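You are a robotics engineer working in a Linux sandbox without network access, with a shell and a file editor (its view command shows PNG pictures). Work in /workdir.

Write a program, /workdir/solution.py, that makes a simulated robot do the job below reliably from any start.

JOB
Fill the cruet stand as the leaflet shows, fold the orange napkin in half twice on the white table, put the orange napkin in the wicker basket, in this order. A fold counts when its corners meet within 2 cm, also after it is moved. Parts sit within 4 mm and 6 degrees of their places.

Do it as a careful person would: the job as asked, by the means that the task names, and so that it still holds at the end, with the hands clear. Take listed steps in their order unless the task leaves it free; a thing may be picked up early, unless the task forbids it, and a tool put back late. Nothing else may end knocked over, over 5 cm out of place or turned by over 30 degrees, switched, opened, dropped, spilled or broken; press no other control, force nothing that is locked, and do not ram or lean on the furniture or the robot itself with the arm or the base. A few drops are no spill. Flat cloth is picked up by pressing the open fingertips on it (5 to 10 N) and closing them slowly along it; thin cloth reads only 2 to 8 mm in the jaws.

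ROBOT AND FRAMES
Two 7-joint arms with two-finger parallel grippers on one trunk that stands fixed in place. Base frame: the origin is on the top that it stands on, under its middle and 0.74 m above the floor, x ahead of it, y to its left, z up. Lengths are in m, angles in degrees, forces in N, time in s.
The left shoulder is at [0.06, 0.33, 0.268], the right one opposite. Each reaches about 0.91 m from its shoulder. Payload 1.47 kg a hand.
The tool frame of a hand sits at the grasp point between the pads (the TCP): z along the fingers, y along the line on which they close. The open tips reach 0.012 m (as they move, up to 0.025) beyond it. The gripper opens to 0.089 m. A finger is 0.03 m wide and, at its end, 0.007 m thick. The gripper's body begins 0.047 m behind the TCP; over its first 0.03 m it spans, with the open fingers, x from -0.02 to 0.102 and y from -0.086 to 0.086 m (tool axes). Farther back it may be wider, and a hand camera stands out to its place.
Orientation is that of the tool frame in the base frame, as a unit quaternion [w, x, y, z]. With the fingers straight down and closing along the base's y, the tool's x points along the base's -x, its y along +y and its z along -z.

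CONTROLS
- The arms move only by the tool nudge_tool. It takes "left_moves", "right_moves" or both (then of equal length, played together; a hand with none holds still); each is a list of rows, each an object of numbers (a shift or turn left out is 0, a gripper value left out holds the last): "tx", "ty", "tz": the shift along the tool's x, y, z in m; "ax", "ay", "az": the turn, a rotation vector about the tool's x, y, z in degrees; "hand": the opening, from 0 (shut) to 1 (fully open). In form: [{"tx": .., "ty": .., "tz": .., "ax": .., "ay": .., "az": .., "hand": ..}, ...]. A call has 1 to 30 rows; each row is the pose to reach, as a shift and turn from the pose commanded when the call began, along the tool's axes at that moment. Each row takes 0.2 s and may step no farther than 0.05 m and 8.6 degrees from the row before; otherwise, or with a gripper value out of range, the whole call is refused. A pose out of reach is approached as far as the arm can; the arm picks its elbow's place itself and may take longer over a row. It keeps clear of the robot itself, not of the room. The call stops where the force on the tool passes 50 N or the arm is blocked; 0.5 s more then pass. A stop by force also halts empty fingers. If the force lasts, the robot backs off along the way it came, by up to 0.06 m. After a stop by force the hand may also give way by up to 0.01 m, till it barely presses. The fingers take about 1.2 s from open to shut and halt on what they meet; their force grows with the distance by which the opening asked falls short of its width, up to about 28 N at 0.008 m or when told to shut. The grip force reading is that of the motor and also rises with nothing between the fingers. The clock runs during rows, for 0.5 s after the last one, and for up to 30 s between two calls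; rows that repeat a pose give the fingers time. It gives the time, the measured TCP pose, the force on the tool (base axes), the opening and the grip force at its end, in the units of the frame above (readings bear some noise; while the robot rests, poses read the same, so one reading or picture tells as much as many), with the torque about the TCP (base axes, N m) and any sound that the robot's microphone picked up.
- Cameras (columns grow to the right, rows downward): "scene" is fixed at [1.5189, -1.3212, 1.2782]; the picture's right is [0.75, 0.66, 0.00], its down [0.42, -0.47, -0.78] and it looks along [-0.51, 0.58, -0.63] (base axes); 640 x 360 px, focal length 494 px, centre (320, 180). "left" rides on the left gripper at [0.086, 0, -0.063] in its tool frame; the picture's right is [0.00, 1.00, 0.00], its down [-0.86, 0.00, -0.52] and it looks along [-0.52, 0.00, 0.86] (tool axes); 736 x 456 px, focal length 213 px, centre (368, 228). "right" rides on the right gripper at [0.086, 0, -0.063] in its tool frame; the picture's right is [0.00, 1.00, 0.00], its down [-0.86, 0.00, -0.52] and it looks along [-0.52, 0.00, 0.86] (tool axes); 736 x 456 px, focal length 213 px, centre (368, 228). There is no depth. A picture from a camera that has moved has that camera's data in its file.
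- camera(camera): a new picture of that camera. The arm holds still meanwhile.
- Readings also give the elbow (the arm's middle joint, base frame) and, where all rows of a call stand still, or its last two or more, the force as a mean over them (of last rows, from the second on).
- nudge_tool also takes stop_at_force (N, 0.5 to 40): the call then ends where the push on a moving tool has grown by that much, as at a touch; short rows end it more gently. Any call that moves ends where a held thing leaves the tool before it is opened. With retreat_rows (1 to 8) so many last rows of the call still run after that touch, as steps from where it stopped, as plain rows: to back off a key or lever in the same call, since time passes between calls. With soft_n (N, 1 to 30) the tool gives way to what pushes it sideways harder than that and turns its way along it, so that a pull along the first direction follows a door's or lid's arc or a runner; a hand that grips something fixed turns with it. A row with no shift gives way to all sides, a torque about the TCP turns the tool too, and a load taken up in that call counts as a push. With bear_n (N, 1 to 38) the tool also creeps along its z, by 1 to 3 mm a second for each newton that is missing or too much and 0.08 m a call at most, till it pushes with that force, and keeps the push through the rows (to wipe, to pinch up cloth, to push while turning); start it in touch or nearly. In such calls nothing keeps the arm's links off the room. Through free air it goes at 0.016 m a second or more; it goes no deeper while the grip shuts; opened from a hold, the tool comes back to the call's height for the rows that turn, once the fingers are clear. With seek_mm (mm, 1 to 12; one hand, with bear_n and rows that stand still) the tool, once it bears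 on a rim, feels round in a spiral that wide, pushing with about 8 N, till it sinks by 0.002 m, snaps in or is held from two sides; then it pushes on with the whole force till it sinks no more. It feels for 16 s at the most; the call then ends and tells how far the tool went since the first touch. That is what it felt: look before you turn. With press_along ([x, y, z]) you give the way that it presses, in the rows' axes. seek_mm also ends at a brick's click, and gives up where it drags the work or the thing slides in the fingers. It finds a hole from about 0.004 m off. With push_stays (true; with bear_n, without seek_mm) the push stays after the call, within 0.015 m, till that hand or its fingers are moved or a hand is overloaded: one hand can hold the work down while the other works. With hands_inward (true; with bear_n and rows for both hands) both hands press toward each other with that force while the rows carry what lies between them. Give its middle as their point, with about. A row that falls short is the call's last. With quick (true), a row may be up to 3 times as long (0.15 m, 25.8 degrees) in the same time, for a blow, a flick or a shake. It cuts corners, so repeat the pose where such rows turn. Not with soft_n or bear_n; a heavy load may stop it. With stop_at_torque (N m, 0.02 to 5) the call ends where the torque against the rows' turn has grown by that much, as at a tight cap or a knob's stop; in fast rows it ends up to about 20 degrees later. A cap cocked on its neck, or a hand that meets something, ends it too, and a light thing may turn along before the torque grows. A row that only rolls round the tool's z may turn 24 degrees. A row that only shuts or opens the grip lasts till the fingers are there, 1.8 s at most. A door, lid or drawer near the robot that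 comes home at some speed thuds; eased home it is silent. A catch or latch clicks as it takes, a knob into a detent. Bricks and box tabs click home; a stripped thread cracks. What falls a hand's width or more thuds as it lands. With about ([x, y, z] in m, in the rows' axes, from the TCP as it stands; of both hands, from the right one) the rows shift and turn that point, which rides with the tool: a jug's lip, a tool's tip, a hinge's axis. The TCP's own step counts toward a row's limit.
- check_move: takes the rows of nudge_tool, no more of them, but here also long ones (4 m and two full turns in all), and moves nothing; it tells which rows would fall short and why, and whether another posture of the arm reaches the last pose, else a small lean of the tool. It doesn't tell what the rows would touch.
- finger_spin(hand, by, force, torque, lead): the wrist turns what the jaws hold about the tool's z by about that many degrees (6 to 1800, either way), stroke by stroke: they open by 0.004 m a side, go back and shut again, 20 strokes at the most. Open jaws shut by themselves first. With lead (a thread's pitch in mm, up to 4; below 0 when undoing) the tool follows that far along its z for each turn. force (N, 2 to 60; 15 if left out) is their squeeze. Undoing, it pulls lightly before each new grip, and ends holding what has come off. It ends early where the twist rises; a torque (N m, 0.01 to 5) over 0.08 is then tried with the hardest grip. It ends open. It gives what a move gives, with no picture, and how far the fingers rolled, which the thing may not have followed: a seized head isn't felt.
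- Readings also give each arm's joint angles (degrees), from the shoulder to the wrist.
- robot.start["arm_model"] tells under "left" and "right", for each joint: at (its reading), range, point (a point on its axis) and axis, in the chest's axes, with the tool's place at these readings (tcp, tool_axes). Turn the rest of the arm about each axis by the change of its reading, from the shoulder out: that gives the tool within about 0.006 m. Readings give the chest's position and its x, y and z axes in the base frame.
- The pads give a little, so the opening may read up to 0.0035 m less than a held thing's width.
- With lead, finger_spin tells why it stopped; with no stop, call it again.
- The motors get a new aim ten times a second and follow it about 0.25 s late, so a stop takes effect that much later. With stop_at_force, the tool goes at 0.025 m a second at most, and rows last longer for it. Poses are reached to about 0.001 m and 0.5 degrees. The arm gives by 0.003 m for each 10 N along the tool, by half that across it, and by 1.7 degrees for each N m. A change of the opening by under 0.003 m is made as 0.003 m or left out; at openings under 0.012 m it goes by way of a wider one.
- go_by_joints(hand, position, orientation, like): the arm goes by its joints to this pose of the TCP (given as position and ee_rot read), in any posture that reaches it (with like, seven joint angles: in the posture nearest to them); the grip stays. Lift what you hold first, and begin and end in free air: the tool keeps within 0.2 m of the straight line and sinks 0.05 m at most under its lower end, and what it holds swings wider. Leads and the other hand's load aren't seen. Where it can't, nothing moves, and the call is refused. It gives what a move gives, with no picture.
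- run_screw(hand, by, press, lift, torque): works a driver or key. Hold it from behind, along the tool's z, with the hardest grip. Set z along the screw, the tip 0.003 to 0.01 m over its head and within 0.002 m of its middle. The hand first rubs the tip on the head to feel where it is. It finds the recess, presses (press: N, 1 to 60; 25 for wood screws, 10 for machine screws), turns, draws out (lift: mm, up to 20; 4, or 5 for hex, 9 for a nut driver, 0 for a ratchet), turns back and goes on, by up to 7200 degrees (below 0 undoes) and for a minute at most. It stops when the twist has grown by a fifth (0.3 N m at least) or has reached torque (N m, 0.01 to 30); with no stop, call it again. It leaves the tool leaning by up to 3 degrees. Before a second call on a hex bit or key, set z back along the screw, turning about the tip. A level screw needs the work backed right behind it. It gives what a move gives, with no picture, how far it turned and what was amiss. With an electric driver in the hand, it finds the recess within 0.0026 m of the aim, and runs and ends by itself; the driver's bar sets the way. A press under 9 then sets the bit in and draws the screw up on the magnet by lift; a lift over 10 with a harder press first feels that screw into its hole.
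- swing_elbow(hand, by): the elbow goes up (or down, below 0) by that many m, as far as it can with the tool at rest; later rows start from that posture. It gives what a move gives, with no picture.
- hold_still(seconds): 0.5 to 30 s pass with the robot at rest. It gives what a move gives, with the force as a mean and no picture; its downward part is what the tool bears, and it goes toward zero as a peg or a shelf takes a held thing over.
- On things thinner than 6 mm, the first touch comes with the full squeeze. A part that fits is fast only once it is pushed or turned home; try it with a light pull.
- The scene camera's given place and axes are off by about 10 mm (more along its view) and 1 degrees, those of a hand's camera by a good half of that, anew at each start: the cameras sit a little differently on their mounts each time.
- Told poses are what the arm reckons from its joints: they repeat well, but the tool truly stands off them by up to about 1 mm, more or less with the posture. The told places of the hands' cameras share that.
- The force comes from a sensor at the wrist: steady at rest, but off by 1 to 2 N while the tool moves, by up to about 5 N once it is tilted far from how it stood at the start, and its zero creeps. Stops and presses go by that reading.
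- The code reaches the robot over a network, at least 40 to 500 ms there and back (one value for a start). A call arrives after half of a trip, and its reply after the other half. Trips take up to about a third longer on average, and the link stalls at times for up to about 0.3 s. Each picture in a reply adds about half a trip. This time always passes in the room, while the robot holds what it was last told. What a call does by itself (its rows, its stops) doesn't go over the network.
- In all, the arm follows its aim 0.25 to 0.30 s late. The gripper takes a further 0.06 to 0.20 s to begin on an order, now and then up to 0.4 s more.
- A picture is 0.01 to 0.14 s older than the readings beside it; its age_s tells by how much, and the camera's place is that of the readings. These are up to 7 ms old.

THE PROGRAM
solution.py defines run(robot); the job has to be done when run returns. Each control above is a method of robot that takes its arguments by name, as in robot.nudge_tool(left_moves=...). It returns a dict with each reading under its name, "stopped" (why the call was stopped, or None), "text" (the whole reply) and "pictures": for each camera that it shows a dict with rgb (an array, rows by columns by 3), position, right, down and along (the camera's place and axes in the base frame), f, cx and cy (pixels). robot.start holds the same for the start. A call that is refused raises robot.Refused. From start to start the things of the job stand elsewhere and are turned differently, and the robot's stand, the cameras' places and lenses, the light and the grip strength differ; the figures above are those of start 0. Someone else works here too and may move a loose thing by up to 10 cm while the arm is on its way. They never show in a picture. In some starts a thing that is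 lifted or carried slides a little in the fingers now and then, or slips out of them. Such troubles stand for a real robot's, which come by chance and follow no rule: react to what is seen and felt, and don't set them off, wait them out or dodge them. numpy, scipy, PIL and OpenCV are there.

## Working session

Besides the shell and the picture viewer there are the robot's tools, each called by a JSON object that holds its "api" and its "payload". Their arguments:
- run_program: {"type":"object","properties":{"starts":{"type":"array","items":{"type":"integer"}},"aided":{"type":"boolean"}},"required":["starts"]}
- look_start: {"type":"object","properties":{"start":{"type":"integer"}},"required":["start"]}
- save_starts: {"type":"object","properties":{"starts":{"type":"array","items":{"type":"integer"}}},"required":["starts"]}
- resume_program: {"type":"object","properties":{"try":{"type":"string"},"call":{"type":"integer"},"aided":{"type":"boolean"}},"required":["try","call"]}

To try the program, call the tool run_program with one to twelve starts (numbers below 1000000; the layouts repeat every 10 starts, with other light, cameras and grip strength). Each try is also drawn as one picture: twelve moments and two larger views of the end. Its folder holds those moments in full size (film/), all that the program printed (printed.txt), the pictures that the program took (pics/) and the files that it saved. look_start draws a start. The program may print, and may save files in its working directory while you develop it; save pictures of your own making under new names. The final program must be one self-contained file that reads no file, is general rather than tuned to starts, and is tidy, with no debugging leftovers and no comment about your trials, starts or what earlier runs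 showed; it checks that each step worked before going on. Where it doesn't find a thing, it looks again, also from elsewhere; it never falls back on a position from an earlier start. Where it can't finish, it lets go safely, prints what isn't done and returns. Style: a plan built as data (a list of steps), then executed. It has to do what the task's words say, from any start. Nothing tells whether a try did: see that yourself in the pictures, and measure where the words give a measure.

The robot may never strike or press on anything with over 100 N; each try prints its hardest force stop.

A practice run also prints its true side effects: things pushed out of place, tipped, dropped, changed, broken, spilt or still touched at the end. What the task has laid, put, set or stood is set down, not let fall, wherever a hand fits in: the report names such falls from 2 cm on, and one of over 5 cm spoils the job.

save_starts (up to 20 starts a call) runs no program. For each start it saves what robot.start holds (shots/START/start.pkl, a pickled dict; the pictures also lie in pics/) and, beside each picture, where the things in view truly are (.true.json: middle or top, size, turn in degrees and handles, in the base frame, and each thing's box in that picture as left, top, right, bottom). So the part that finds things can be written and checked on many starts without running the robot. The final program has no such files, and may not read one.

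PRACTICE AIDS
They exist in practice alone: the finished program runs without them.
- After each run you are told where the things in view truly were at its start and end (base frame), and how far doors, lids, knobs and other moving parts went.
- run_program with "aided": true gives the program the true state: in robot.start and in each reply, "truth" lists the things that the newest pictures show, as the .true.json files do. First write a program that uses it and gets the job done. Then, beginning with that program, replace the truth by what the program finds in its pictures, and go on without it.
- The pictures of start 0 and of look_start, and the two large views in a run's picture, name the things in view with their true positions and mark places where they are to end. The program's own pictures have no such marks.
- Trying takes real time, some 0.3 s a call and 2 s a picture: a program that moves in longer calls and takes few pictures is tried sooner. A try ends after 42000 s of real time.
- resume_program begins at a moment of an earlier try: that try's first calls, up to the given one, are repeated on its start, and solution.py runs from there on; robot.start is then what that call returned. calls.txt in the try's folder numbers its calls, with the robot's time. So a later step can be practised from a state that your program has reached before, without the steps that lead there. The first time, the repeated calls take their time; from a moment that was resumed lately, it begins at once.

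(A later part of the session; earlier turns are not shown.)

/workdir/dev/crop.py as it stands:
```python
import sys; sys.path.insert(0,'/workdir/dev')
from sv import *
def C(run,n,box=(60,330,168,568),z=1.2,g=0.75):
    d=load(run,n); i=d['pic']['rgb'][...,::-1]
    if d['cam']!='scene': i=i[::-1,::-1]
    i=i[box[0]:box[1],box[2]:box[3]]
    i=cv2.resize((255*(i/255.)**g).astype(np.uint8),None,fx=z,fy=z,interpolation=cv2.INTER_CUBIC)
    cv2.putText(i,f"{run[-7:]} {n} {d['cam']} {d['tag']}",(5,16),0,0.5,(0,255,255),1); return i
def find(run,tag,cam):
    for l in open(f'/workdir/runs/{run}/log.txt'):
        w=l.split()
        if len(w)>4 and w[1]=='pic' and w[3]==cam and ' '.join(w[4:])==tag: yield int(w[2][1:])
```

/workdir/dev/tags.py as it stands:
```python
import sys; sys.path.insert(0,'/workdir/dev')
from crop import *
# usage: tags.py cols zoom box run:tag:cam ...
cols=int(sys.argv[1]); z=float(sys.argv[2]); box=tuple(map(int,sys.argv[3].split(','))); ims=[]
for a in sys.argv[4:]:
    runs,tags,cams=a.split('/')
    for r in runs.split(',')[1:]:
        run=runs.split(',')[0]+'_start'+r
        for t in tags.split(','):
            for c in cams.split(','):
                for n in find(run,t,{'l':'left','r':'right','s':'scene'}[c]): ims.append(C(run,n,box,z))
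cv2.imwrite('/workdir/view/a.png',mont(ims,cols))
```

View /workdir/start0/pics/000_scene.png

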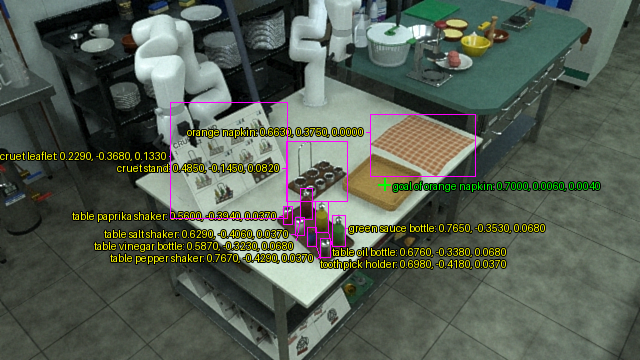

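View /workdir/view/a.png

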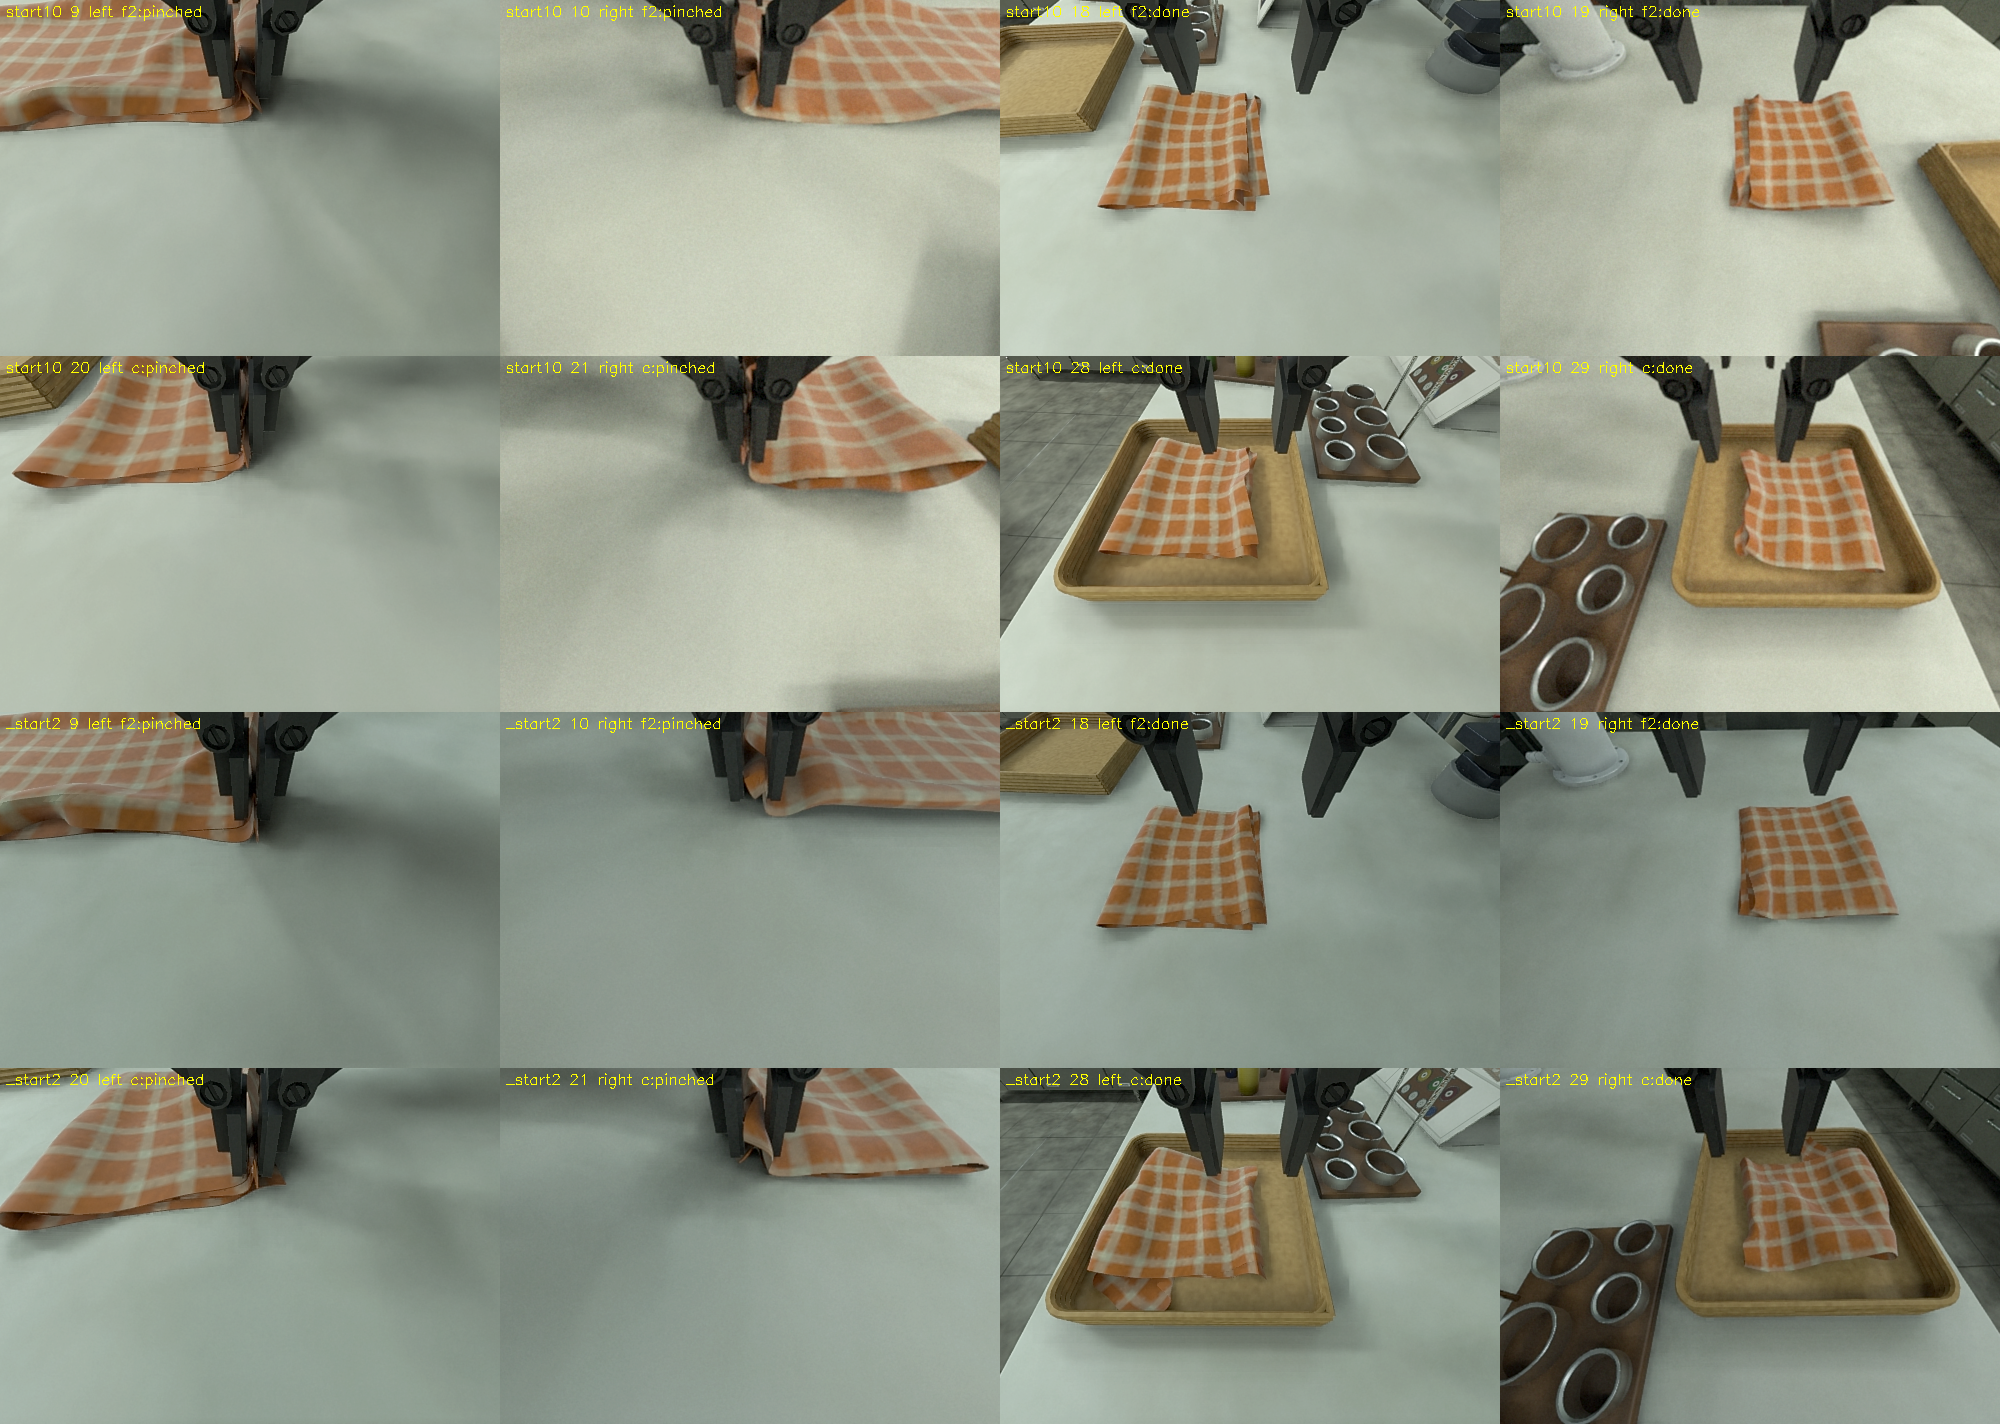

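```bash
cd /workdir && cat dev/e11.py && for d in runs/013_*; do echo $d; head -8 $d/printed.txt; done
```

```text
SIGN={'right':-1,'left':1}
ext=lambda o: 0.025-0.055*(1-np.sqrt(1-(max(0,o-0.018)/0.11)**2))
def reach(h,tip,side,lean=(0,0),pitch_only=False):
    tip=np.asarray(tip,float); home=(SHOULDER[h]-tip)[:2]; t=unit(home)*(1 if np.linalg.norm(home)>0.45 else -1)
    if pitch_only: t=heading(side)*np.sign(heading(side)@t)
    for more in range(0,46,2):
        P=at_tip(tip,attitude(side,np.asarray(lean,float)+t*more))
        if within_reach(h,P) and np.linalg.norm((P.p-WRIST_BACK*P.R[:,2]-SHOULDER[h])[:2])>0.25: return shifted(P,UP*0.015*abs(P.R[2,0]))
    raise Trouble(f'{h} cannot reach {tip}')
def run(robot):
    k=which(robot); A=Arms(robot); _note(robot.start)
    #  fold-1 shift, bite, K yaw, overshoot, E depth, iron
    V={0:(.005,.027,-60,.06,.025,0),1:(.005,.027,-60,0,.025,0),2:(.005,.032,-60,.06,.025,0),3:(.005,.027,-30,.06,.025,0),4:(.005,.032,-60,0,.025,0),5:(.008,.027,-85,.06,.02,0),
       6:(.008,.027,-85,0,.02,0),7:(.005,.032,0,.06,.03,0),8:(.005,.024,-60,0,.03,0),9:(.008,.032,-30,.06,.02,0),10:(.005,.027,-60,.06,.025,1),12:(.005,.027,-60,0,.025,1)}[k]
    print(V); ix=[]
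    def pic(s,*cs):
        for c in cs: tag(s); A.call('camera',camera=c)
        t=TRUTH['orange napkin']; log(s,'own',t['own_corners'],'out',t['corners'],t['top_z'],t['lies_open'])
        return np.array(t['own_corners'])
    def say(name,C):
        f=lambda v: '(%d,%d,%d)'%tuple(np.round(1000*v)) if abs(v[2])>0.006 else '(%d,%d)'%tuple(np.round(1000*v[:2]))
        n=C[ix]; D=max(np.linalg.norm(a-b) for a in n for b in n)
        print(name,'low',f(n[2]-n[0]),'top',f(n[3]-n[1]),*(('top-low',f((n[1]+n[3]-n[0]-n[2])/2),'max',int(D*1000)) if D<0.2 else ()),'z',TRUTH['orange napkin']['top_z'])
    def go(goal,op=None):
        L={h:A.arc(h,goal[h]) for h in goal}; A.follow([{h:L[h][i] for h in L} for i in range(8)],step=0.045,opening=op)
    def view(name,point,side=45,z=0.15):
        go({'left':reach('left',np.r_[point-heading(side)*0.03,z],side)},0.089); return pic(name,'left')
    def touch(G,bear,level=True):
        # G: hand -> (xy, side, lean, opening)
        at=lambda h,z: reach(h,np.r_[G[h][0],z],G[h][1],G[h][2],True)
        for h in G:
            if abs(A.opening(h)-G[h][3])>0.003: A.grip([h],G[h][3])
        A.follow([{h:at(h,z) for h in G} for z in (0.06,0.03)])
        A.follow([{h:at(h,0.010+ext(G[h][3])-0.025) for h in G}],step=0.008)
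        zero={h:(A.force(h),np.array(A.state[h+'_torque'])) for h in G}; turn={h:0.0 for h in G}; L=[]
        for it in range(5):
            A.call('nudge_tool',**{h+'_moves':[{'ax':turn[h]}]*(6 if it==0 else 4) for h in G},bear_n=bear,push_stays=True); lev={}
            for h in G:
                R=A.pose(h).R; F=A.force(h)-zero[h][0]; M=np.array(A.state[h+'_torque'])-zero[h][1]-np.cross(R[:,2]*ext(G[h][3]),F)
                lev[h]=M@R[:,0]/max(F[2],2)/(G[h][3]/2+0.003); turn[h]=float(np.clip(lev[h],-1,1)*0.5*(abs(lev[h])>0.3))
            L.append([round(float(v),1) for v in lev.values()]); log('level',L[-1],[np.round(side_and_lean(A.pose(h).R)[1],2) for h in G])
            if not level or not any(turn.values()): break
        return L
    def sweep(S,to,bear):
        # S: hand -> level shift made while the jaws go to the opening
        for tries in range(2):
            M={}; n=max(4,int(max(abs(A.opening(h)-to) for h in S)/0.005))
            for h in S:
                R=A.pose(h).R; o0=A.opening(h); rows=[]
                for t in np.arange(1,n+1)/n:
                    o=o0+(to-o0)*t; d=R.T@np.r_[S[h]*t*(tries==0),ext(o)-ext(o0)]
                    rows.append(dict(tx=d[0],ty=d[1],tz=d[2],hand=min(1,max(o,min(o0,0.014))/0.089) if t<1 else min(1,to/0.089)))
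                M[h+'_moves']=rows+[rows[-1]]*3
            r=A.call('nudge_tool',**M,bear_n=bear)
            if not r['stopped']: break
            print('  stopped',r['stopped'][:60])
        if to==0:
            rows=[{'tz':z,'hand':0.0} for z in (-0.002,-0.004,-0.005,-0.005,-0.006,-0.006)]
            A.call('nudge_tool',**{h+'_moves':rows for h in S})
    def up(hs,dz,step=0.012): A.follow([{h:shifted(A.pose(h),UP*dz) for h in hs}],step=step)
    def free(hs,name,wide=0.04):
        for o in (0.016,0.026,wide): A.grip(hs,o)
        pic(name+':open','left')
        A.follow([{h:shifted(A.pose(h),-A.pose(h).R[:,2]*0.05) for h in hs}],step=0.012)
        A.follow([{h:reach(h,tip_of(A.pose(h))+UP*0.11,*side_and_lean(A.pose(h).R)) for h in hs}])
    def spread(start,out,bear=3,op=0.089):
        side=min((out+90,out-90),key=lambda s:abs(wrap(s-30))); side=wrap(side)
        go({'left':reach('left',np.r_[start,0.1],side)},0.016); touch({'left':(start,side,(0,0),0.016)},bear,False)
        sweep({'left':heading(out)*(op-0.016)/2},op,bear); up(['left'],0.1,0.03)
    def park(): go({'right':at_tip([0.36,yc-0.2,0.33],attitude(0))})
    def take(name,K,E,out,U,W,bite,depth):
        # K by its corner, E by the crease loop; returns the tips
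        n=-unit(out*U+W); side=bearing(-n); op=2*bite+0.01; p=K+n*(bite-0.015)
        go({'left':reach('left',np.r_[p,0.12],side)},op); A.raise_elbow('left')
        L=touch({'left':(p,side,(0,0),op)},6); sweep({'left':n*bite},0,6); T={'left':tip_of(A.pose('left'))[:2]}; pic(name+':K','left')
        A.move('left',reach('left',np.r_[T['left'],0.012],side,W*22))
        op=depth+0.009; q=E-out*U*0.012+W*(depth-op/2); sr=bearing(U)
        go({'right':reach('right',np.r_[q,0.2],sr)},op); A.raise_elbow('right')
        touch({'right':(q,sr,(0,0),op)},6,False); pic(name+':Edown','right'); sweep({'right':W*op/2},0,6); T['right']=tip_of(A.pose('right'))[:2]; pic(name+':E','right')
        A.follow([{'left':reach('left',np.r_[T['left'],0.035],side,W*15),'right':reach('right',np.r_[T['right'],0.035],sr,-W*10)}],step=0.008)
        print(' ',name,L,A.opening('left'),A.opening('right'))
        return T,{'left':side,'right':sr}
    def ends(U,W,out):
        O=np.array(TRUTH['orange napkin']['corners'])[:,:2]; return O[np.argmax(O@(out*U-W))]
    try:
        ty=TRUTH['white table']['top'][1]
        B=TRUTH['wicker basket inside']; b=np.array(B['top'][:2]); ac2=B['yaw']
        bx=b[0]-0.12*(abs(np.cos(np.radians(ac2)))+abs(np.sin(np.radians(ac2))))
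        C=np.array(TRUTH['orange napkin']['own_corners'])[:,:2]; c=C.mean(0)
        ix+=[int(np.argmax((C-c)@np.array(d))) for d in [(-1,-1),(-1,1),(1,-1),(1,1)]]; nr,nl,fr,fl=C[ix]
        ac=bearing(nl-nr+fl-fr); goal=np.array([bx-0.02-0.172,max(ty+0.225,0.22)]); yc=max(ty+0.04,0.09)
        A.follow([{h:Pose(np.r_[A.pose(h).p[:2],0.36],A.pose(h).R) for h in HANDS}])
        A.move('right',Pose(np.array([0.5,A.pose('right').p[1],0.36]),A.pose('right').R))
        at=lambda c,a,z: at_tip(np.r_[c,z],attitude(a-90))
        go({'left':at(c,ac,0.22),'right':at_tip([0.5,-0.2,0.33],attitude(90))},0.07); A.raise_elbow('right'); A.raise_elbow('left')
        A.move('left',at(c,ac,0.015)); A.move('left',at(c,ac,-0.002),step=0.006)
        A.call('nudge_tool',left_moves=[{}]*3,bear_n=5); z=tip_of(A.pose('left'))[2]
        A.move('left',at(np.array([goal[0],c[1]-0.02]),90,z),step=0.02,bear_n=5); z=tip_of(A.pose('left'))[2]
        A.move('left',at(goal,90,z),step=0.02,bear_n=5)
        A.move('left',at(goal,90,0.03),at(goal+[0.08,0],90,0.25))
        C=pic('sl:done','left')
        nr,nl,fr,fl=C[ix,:2]; r,l=(nr+fr)/2,(nl+fl)/2; ac=bearing(l-r); m=(l+r)/2+heading(ac)*V[0]; half=np.linalg.norm(l-r)/2-0.021
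        line=lambda m,a,z: {h:reach(h,np.r_[m+g*heading(a)*half,z],a) for h,g in SIGN.items()}
        P=line(m,ac,0.2); go({'left':P['left'],'right':at_tip([0.45,max(ty,0)-0.05,0.3],attitude(90))},0.08); A.follow([P]); A.raise_elbow('right'); A.raise_elbow('left')
        tag('f1:start'); L=touch({h:(m+g*heading(ac)*half,ac-10,(0,0),0.08) for h,g in SIGN.items()},7)
        sweep({h:np.zeros(2) for h in HANDS},0,7); C=pic('f1:pinched','left'); n=C[ix]
        print(' f1',L,'gaps',int(1000*(n[2]-n[0])[0]),int(1000*(n[3]-n[1])[0]))
        A.follow([line(m,ac,0.04)],step=0.008); hang=0.132
        A.follow([line(m,ac,hang+0.025)],step=0.02)
        e=np.array([goal[0],yc+0.045]); s=e+[0,hang+0.04]; Y=np.array([0,1.])
        A.follow([line(m+(s-m)*t,ac*(1-t),hang+0.025) for t in np.arange(1,7)/6],step=0.022)
        A.follow([line(s,0,hang+0.012),line(s-Y*0.05,0,hang-0.015),line(e+Y*0.02,0,0.02),line(e,0,0.012)],step=0.02)
        A.grip(HANDS,0.022); A.follow([line(e,0,0.052),line(e,0,0.2)],step=0.02); park()
        C=view('f1:done',np.array([0.47,yc+0.1])); say('fold1',C)
        r,l=(C[ix[0],:2]+C[ix[2],:2])/2,(C[ix[1],:2]+C[ix[3],:2])/2; a0=bearing(l-r); U,W=heading(a0),heading(a0+90)
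        if V[5]:
            for d in (0.02,0.1,0.18): spread(l-U*d-W*0.115,a0-90,5)
            C=view('f1:ironed',np.array([0.47,yc+0.03]),0); say('ironed',C); l=(C[ix[1],:2]+C[ix[3],:2])/2
        T,S=take('a',l,ends(U,W,1),1,U,W,V[1],V[4]); lean={'left':W*15,'right':-W*10}
        at=lambda h,u,z,yaw=0,more=(0,0): reach(h,np.r_[T[h]+U*(u-T[h]@U),z],S[h]+yaw,lean[h]+np.array(more))
        u0=(np.array([0.585,l[1]]))@U
        A.follow([{h:at(h,u0,0.14) for h in T}],step=0.02); C=pic('a:up','left'); say(' up',C)
        low=(C[ix[0],:2]+C[ix[2],:2])/2; side_shift=W*((low-l)@W); u1=low@U+0.04-V[3]; path=[]
        for h in T: T[h]=T[h]+side_shift
        uc=low@U+0.17-V[3]/2; path=[{h:at(h,uc+0.02,0.15+V[3]/2) for h in T}]
        for t in np.arange(1,7)/6:
            z=0.018+(0.132+V[3]/2)*np.cos(t*np.pi/2); u=uc+(u1-uc)*np.sin(t*np.pi/2)
            path.append({'left':at('left',u,z,V[2]*t,W*8*t),'right':at('right',u,z,0,-U*30*t-W*4*t)})
        A.follow(path,step=0.02); C=pic('a:laid','left','right'); say(' laid',C)
        free(HANDS,'a'); park(); aim=low-U*V[3]
        C=view('a:done',aim+U*0.05-W*0.08); say('freed',C)
        n=unit(U-W); spread(aim+n*0.085,a0+135); C=view('a:spreadK',aim+U*0.05-W*0.08); say(' spreadK',C)
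        spread(aim+U*0.09-W*0.135,a0+180); C=view('a:spreadE',aim+U*0.05-W*0.08); say(' spreadE',C)
        if V[3]:
            top=(C[ix[1],:2]+C[ix[3],:2])/2; E=ends(U,W,-1); low=(C[ix[0],:2]+C[ix[2],:2])/2
            T,S=take('b',top,E,-1,U,W,max(V[1],0.03),V[4]); end={'left':T['left']+low-top,'right':T['right']+U*((low-E)@U)+W*((low-top)@W)}
            at=lambda h,du,z: reach(h,np.r_[end[h]+U*du,z],S[h],lean[h])
            A.follow([{h:at(h,du,z) for h in T} for du,z in ((0,0.11),(0.07,0.145),(0.15,0.145))],step=0.02); C=pic('b:up','left'); say(' up',C)
            now=(C[ix[0],:2]+C[ix[2],:2])/2
            for h in T: end[h]=end[h]+now-low
            A.follow([{h:at(h,0.14*(1-np.sin(t*np.pi/2)),0.011+0.125*np.cos(t*np.pi/2)) for h in T} for t in np.arange(1,7)/6],step=0.02)
            C=pic('b:laid','left','right'); free(HANDS,'b',0.055); park()
            C=view('b:done',low+U*0.05-W*0.08); say('FOLD2',C)
        K=C[:,:2].mean(0); E=ends(U,W,-1)
        T,S=take('c',K,E,-1,U,W,0.04,0.03)
        A.follow([{h:reach(h,np.r_[T[h]+U*du,z],S[h],lean[h]) for h in T} for du,z in ((0.03,0.1),(0.11,0.17),(0.12,0.225))],step=0.02); C=pic('c:up','left'); say(' up',C)
        Ub,Wb=heading(ac2-90),heading(ac2); turn=ac2-90-a0; rel={h:np.array([(T[h]-K)@U,(T[h]-K)@W]) for h in T}; Kb=b-Ub*0.087+Wb*0.082
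        at=lambda h,du,z: reach(h,np.r_[Kb+Ub*(rel[h][0]+du)+Wb*rel[h][1],z],S[h]+turn,lean[h])
        A.follow([{h:at(h,0.13,0.225) for h in T}],step=0.025); pic('c:hang','left','scene')
        A.follow([{h:at(h,du,z) for h in T} for du,z in ((0.14,0.16),(0.095,0.11),(0.015,0.035),(0,0.017))],step=0.02); C=pic('c:laid','left','right'); say(' laid',C)
        free(HANDS,'c',0.05); park(); C=view('c:done',b); say('BASKET',C)
    except Trouble as e:
        print('TROUBLE',TAG[0],e); pic('trouble','right','left')
runs/013_start0
(0.005, 0.027, -60, 0.06, 0.025, 0)
 f1 [[-0.1, 0.4], [-0.1, -0.4], [-0.1, 0.0]] gaps 254 258
fold1 low (0,-4) top (0,-1) z 0.019
  a [[0.4], [0.2]] 0.0024 0.0
 up low (-12,-11) top (-5,-7,-9) z 0.174
 laid low (-12,-11) top (-7,-3,-11) top-low (-17,-26,26) max 47 z 0.047
freed low (-12,-11) top (12,-20,14) top-low (-50,9,7) max 63 z 0.042
 spreadK low (-12,-11) top (-18,-4) top-low (-68,5) max 83 z 0.04
runs/013_start1
(0.005, 0.027, -60, 0, 0.025, 0)
 f1 [[0.2, 0.5], [0.3, 0.6], [-0.0, 0.4], [0.2, -0.4], [0.1, 0.1]] gaps 254 261
fold1 low (1,-3) top (2,-2) z 0.02
  a [[0.0]] 0.0035 0.001
 up low (-3,-5) top (-1,-1) z 0.169
 laid low (1,-7) top (-2,0,-6) top-low (60,-27,19) max 71 z 0.042
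freed low (1,-7) top (5,-29,-10) top-low (47,6,8) max 51 z 0.037
 spreadK low (0,-6) top (44,-18,6) top-low (-10,21,29) max 52 z 0.045
runs/013_start10
(0.005, 0.027, -60, 0.06, 0.025, 1)
 f1 [[0.3, 0.1], [0.2, 0.2]] gaps 251 255
fold1 low (1,-3) top (1,-2) z 0.019
ironed low (-2,0) top (2,1) z 0.017
  a [[0.1]] 0.0032 0.0027
 up low (-2,1) top (-3,-2) z 0.174
 laid low (-2,1) top (-2,-2,-7) top-low (-5,-28,27) max 41 z 0.041
freed low (-2,1) top (-8,9) top-low (-12,-11,14) max 23 z 0.047
runs/013_start12
(0.005, 0.027, -60, 0, 0.025, 1)
 f1 [[0.3, -0.9], [0.3, -0.3], [0.2, 1.1], [0.2, 0.4], [0.1, -0.3]] gaps 254 255
fold1 low (1,-3) top (1,0) z 0.021
ironed low (1,-2) top (-1,1) z 0.021
  a [[0.4], [0.4], [-0.1]] 0.0032 0.0
 up low (-4,-5) top (-3,-7,-9) z 0.175
 laid low (-4,-5) top (-8,-3,-13) top-low (50,-30,24) max 68 z 0.053
freed low (-4,-4) top (-7,-7,-9) top-low (8,10,26) max 35 z 0.053
runs/013_start2
(0.005, 0.032, -60, 0.06, 0.025, 0)
 f1 [[0.3, 0.6], [0.3, -0.5], [0.4, -0.6], [-0.3, 0.4], [-0.1, 0.5]] gaps 272 253
fold1 low (-20,-2) top (-14,-17) z 0.029
  a [[1.0], [0.5], [0.5], [0.1]] 0.0036 0.0005
 up low (-28,1) top (-18,-20) z 0.172
 laid low (-26,-2) top (-25,2,-9) top-low (-11,-39,22) max 56 z 0.043
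freed low (-26,0) top (-36,4,-7) top-low (-23,-46,26) max 73 z 0.045
 spreadK low (-28,1) top (37,-32) top-low (-127,30,17) max 166 z 0.045
runs/013_start3
(0.005, 0.027, -30, 0.06, 0.025, 0)
 f1 [[0.2, 0.2]] gaps 254 258
TROUBLE f1:pinched the right hand fell short of its goal
runs/013_start4
(0.005, 0.032, -60, 0, 0.025, 0)
 f1 [[0.2, 0.3], [0.2, -0.3], [0.2, -0.0]] gaps 251 258
fold1 low (1,-3) top (2,-1) z 0.018
  a [[0.0]] 0.0032 0.0025
 up low (-6,-6) top (-3,-3) z 0.174
 laid low (-4,-7) top (-7,1) top-low (54,-40,18) max 73 z 0.041
freed low (-4,-6) top (-4,-17) top-low (46,-8,6) max 50 z 0.037
 spreadK low (-4,-7) top (3,-23) top-low (16,9) max 29 z 0.04
runs/013_start5
(0.008, 0.027, -85, 0.06, 0.02, 0)
 f1 [[0.5, 0.3], [0.5, 0.2], [-0.1, 0.4], [-0.0, 0.4], [-0.0, -0.1]] gaps 253 261
fold1 low (1,-4) top (2,-2) z 0.022
  a [[0.4], [0.6], [0.5], [-0.2]] 0.0036 0.0008
 up low (-22,-15) top (-2,-2) z 0.167
 laid low (-16,-18) top (-3,2) top-low (-9,-36,20) max 52 z 0.038
freed low (-16,-18) top (-11,3) top-low (-3,-21,26) max 41 z 0.046
 spreadK low (-15,-19) top (20,-26,15) top-low (-103,53,16) max 132 z 0.037
runs/013_start6
(0.008, 0.027, -85, 0, 0.02, 0)
 f1 [[0.0, 0.3]] gaps 257 262
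fold1 low (2,-1) top (1,-1) z 0.02
  a [[0.2]] 0.0029 0.0
 up low (-4,-5) top (-3,-4,-7) z 0.174
 laid low (-4,-4) top (-3,-1,-15) top-low (50,-32,28) max 70 z 0.051
freed low (-4,-4) top (-16,10,-11) top-low (16,4,14) max 32 z 0.042
 spreadK low (-3,-5) top (32,-11,15) top-low (-82,-7,13) max 99 z 0.052
runs/013_start7
(0.005, 0.032, 0, 0.06, 0.03, 0)
 f1 [[0.3, 0.7], [0.3, 0.4], [0.3, 0.3]] gaps 253 257
fold1 low (0,-3) top (1,-1) z 0.018
  a [[0.4], [0.4], [0.5], [-0.1]] 0.0028 0.002
 up low (-2,-4) top (-2,-4,-7) z 0.168
 laid low (-2,-5) top (-2,-5,-6) top-low (-2,-23,25) max 36 z 0.054
freed low (-2,-5) top (2,-10) top-low (-6,-16) max 24 z 0.048
 spreadK low (-2,-4) top (87,-37) top-low (-47,8) max 95 z 0.042
runs/013_start8
(0.005, 0.024, -60, 0, 0.03, 0)
 f1 [[0.3, 1.2], [0.2, 0.1]] gaps 231 339
fold1 low (-6,-5) top (234,-103) z 0.051
  a [[1.1], [0.8], [-0.0]] 0.0032 0.0
TROUBLE a:E stopped in row 11 (left hand): the force on the tool passed its limit at 50 N (the readings are from after the stop) (hand on the other arm); the commanded pose is now the measured one
runs/013_start9
(0.008, 0.032, -30, 0.06, 0.02, 0)
 f1 [[0.2, 0.9], [0.1, -0.8], [0.1, 0.6], [0.2, 0.6], [0.2, -0.0]] gaps 265 259
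fold1 low (-14,-30) top (-12,-1) z 0.019
  a [[0.9], [0.4], [0.4], [0.0]] 0.0032 0.0
 up low (-28,-30) top (-5,-10,-17) z 0.174
 laid low (-27,-30) top (-7,-8,-17) top-low (-6,-29,24) max 55 z 0.049
freed low (-27,-30) top (-10,-17) top-low (-8,-24,14) max 55 z 0.048
 spreadK low (-27,-31) top (-6,-21) top-low (-38,0,22) max 64 z 0.049
```

```bash
cd /workdir && python dev/tags.py 4 1.5 220,456,210,530 013,0,1,4,10/a:K/l 015,0,1,5,9/f2:pinched/l 015,0,1,5,9/f1:open/r 015,0,1,5,9/f1:down/r
```

```text
(no output)
```

View /workdir/view/a.png

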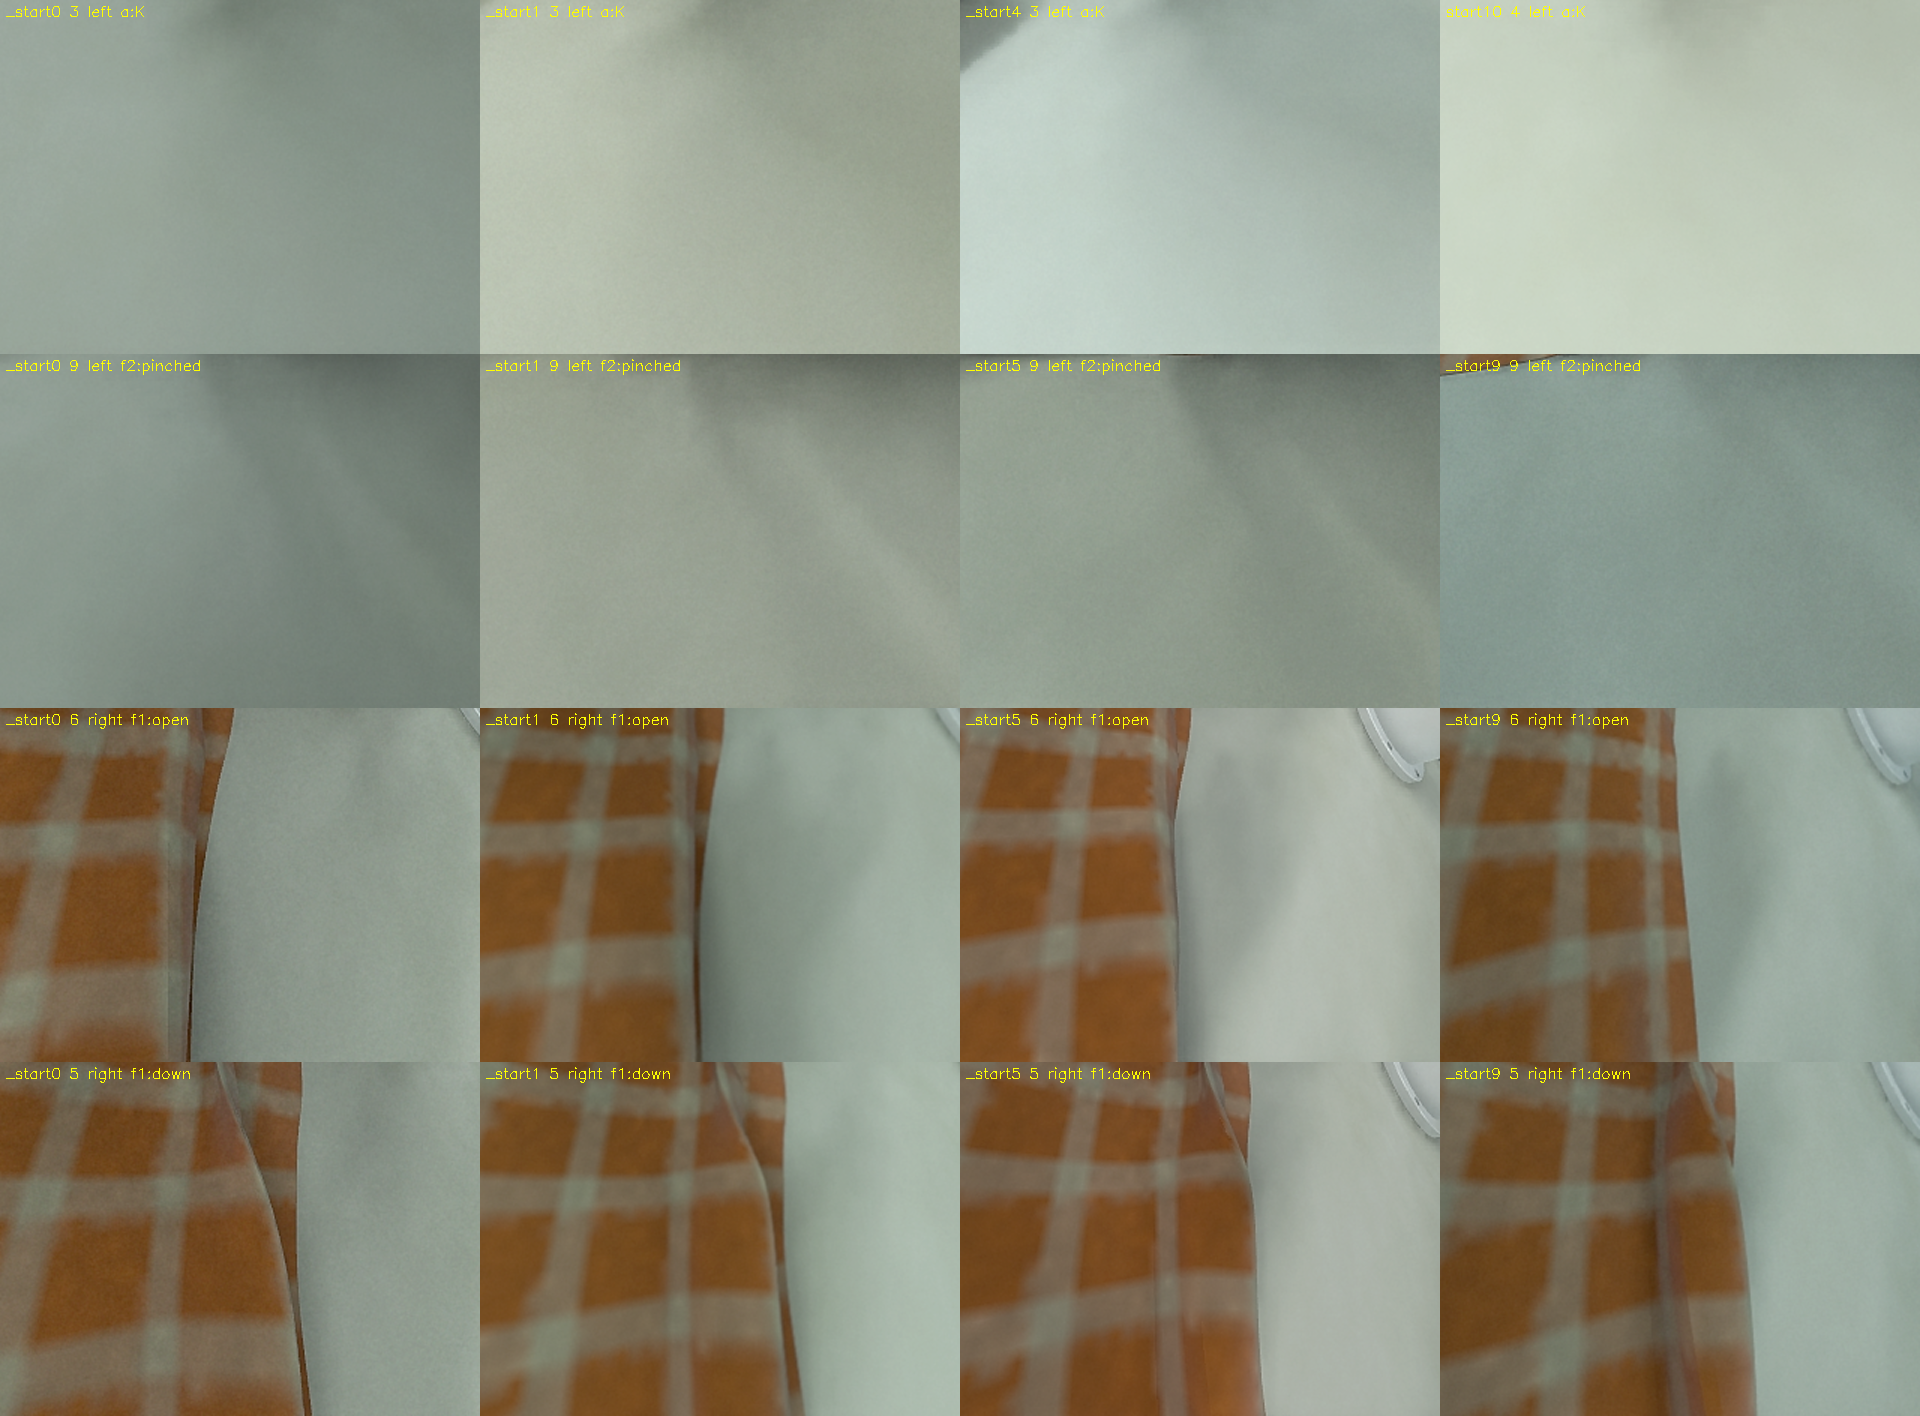

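```bash
cd /workdir && python dev/tags.py 4 2.2 100,250,260,480 013,0,1,4,10/a:K/l 015,0,1,5,9/f2:pinched/l 015,0,1,5,9/f1:down/r 015,0,1,5,9/f1:open/r
```

```text
(no output)
```

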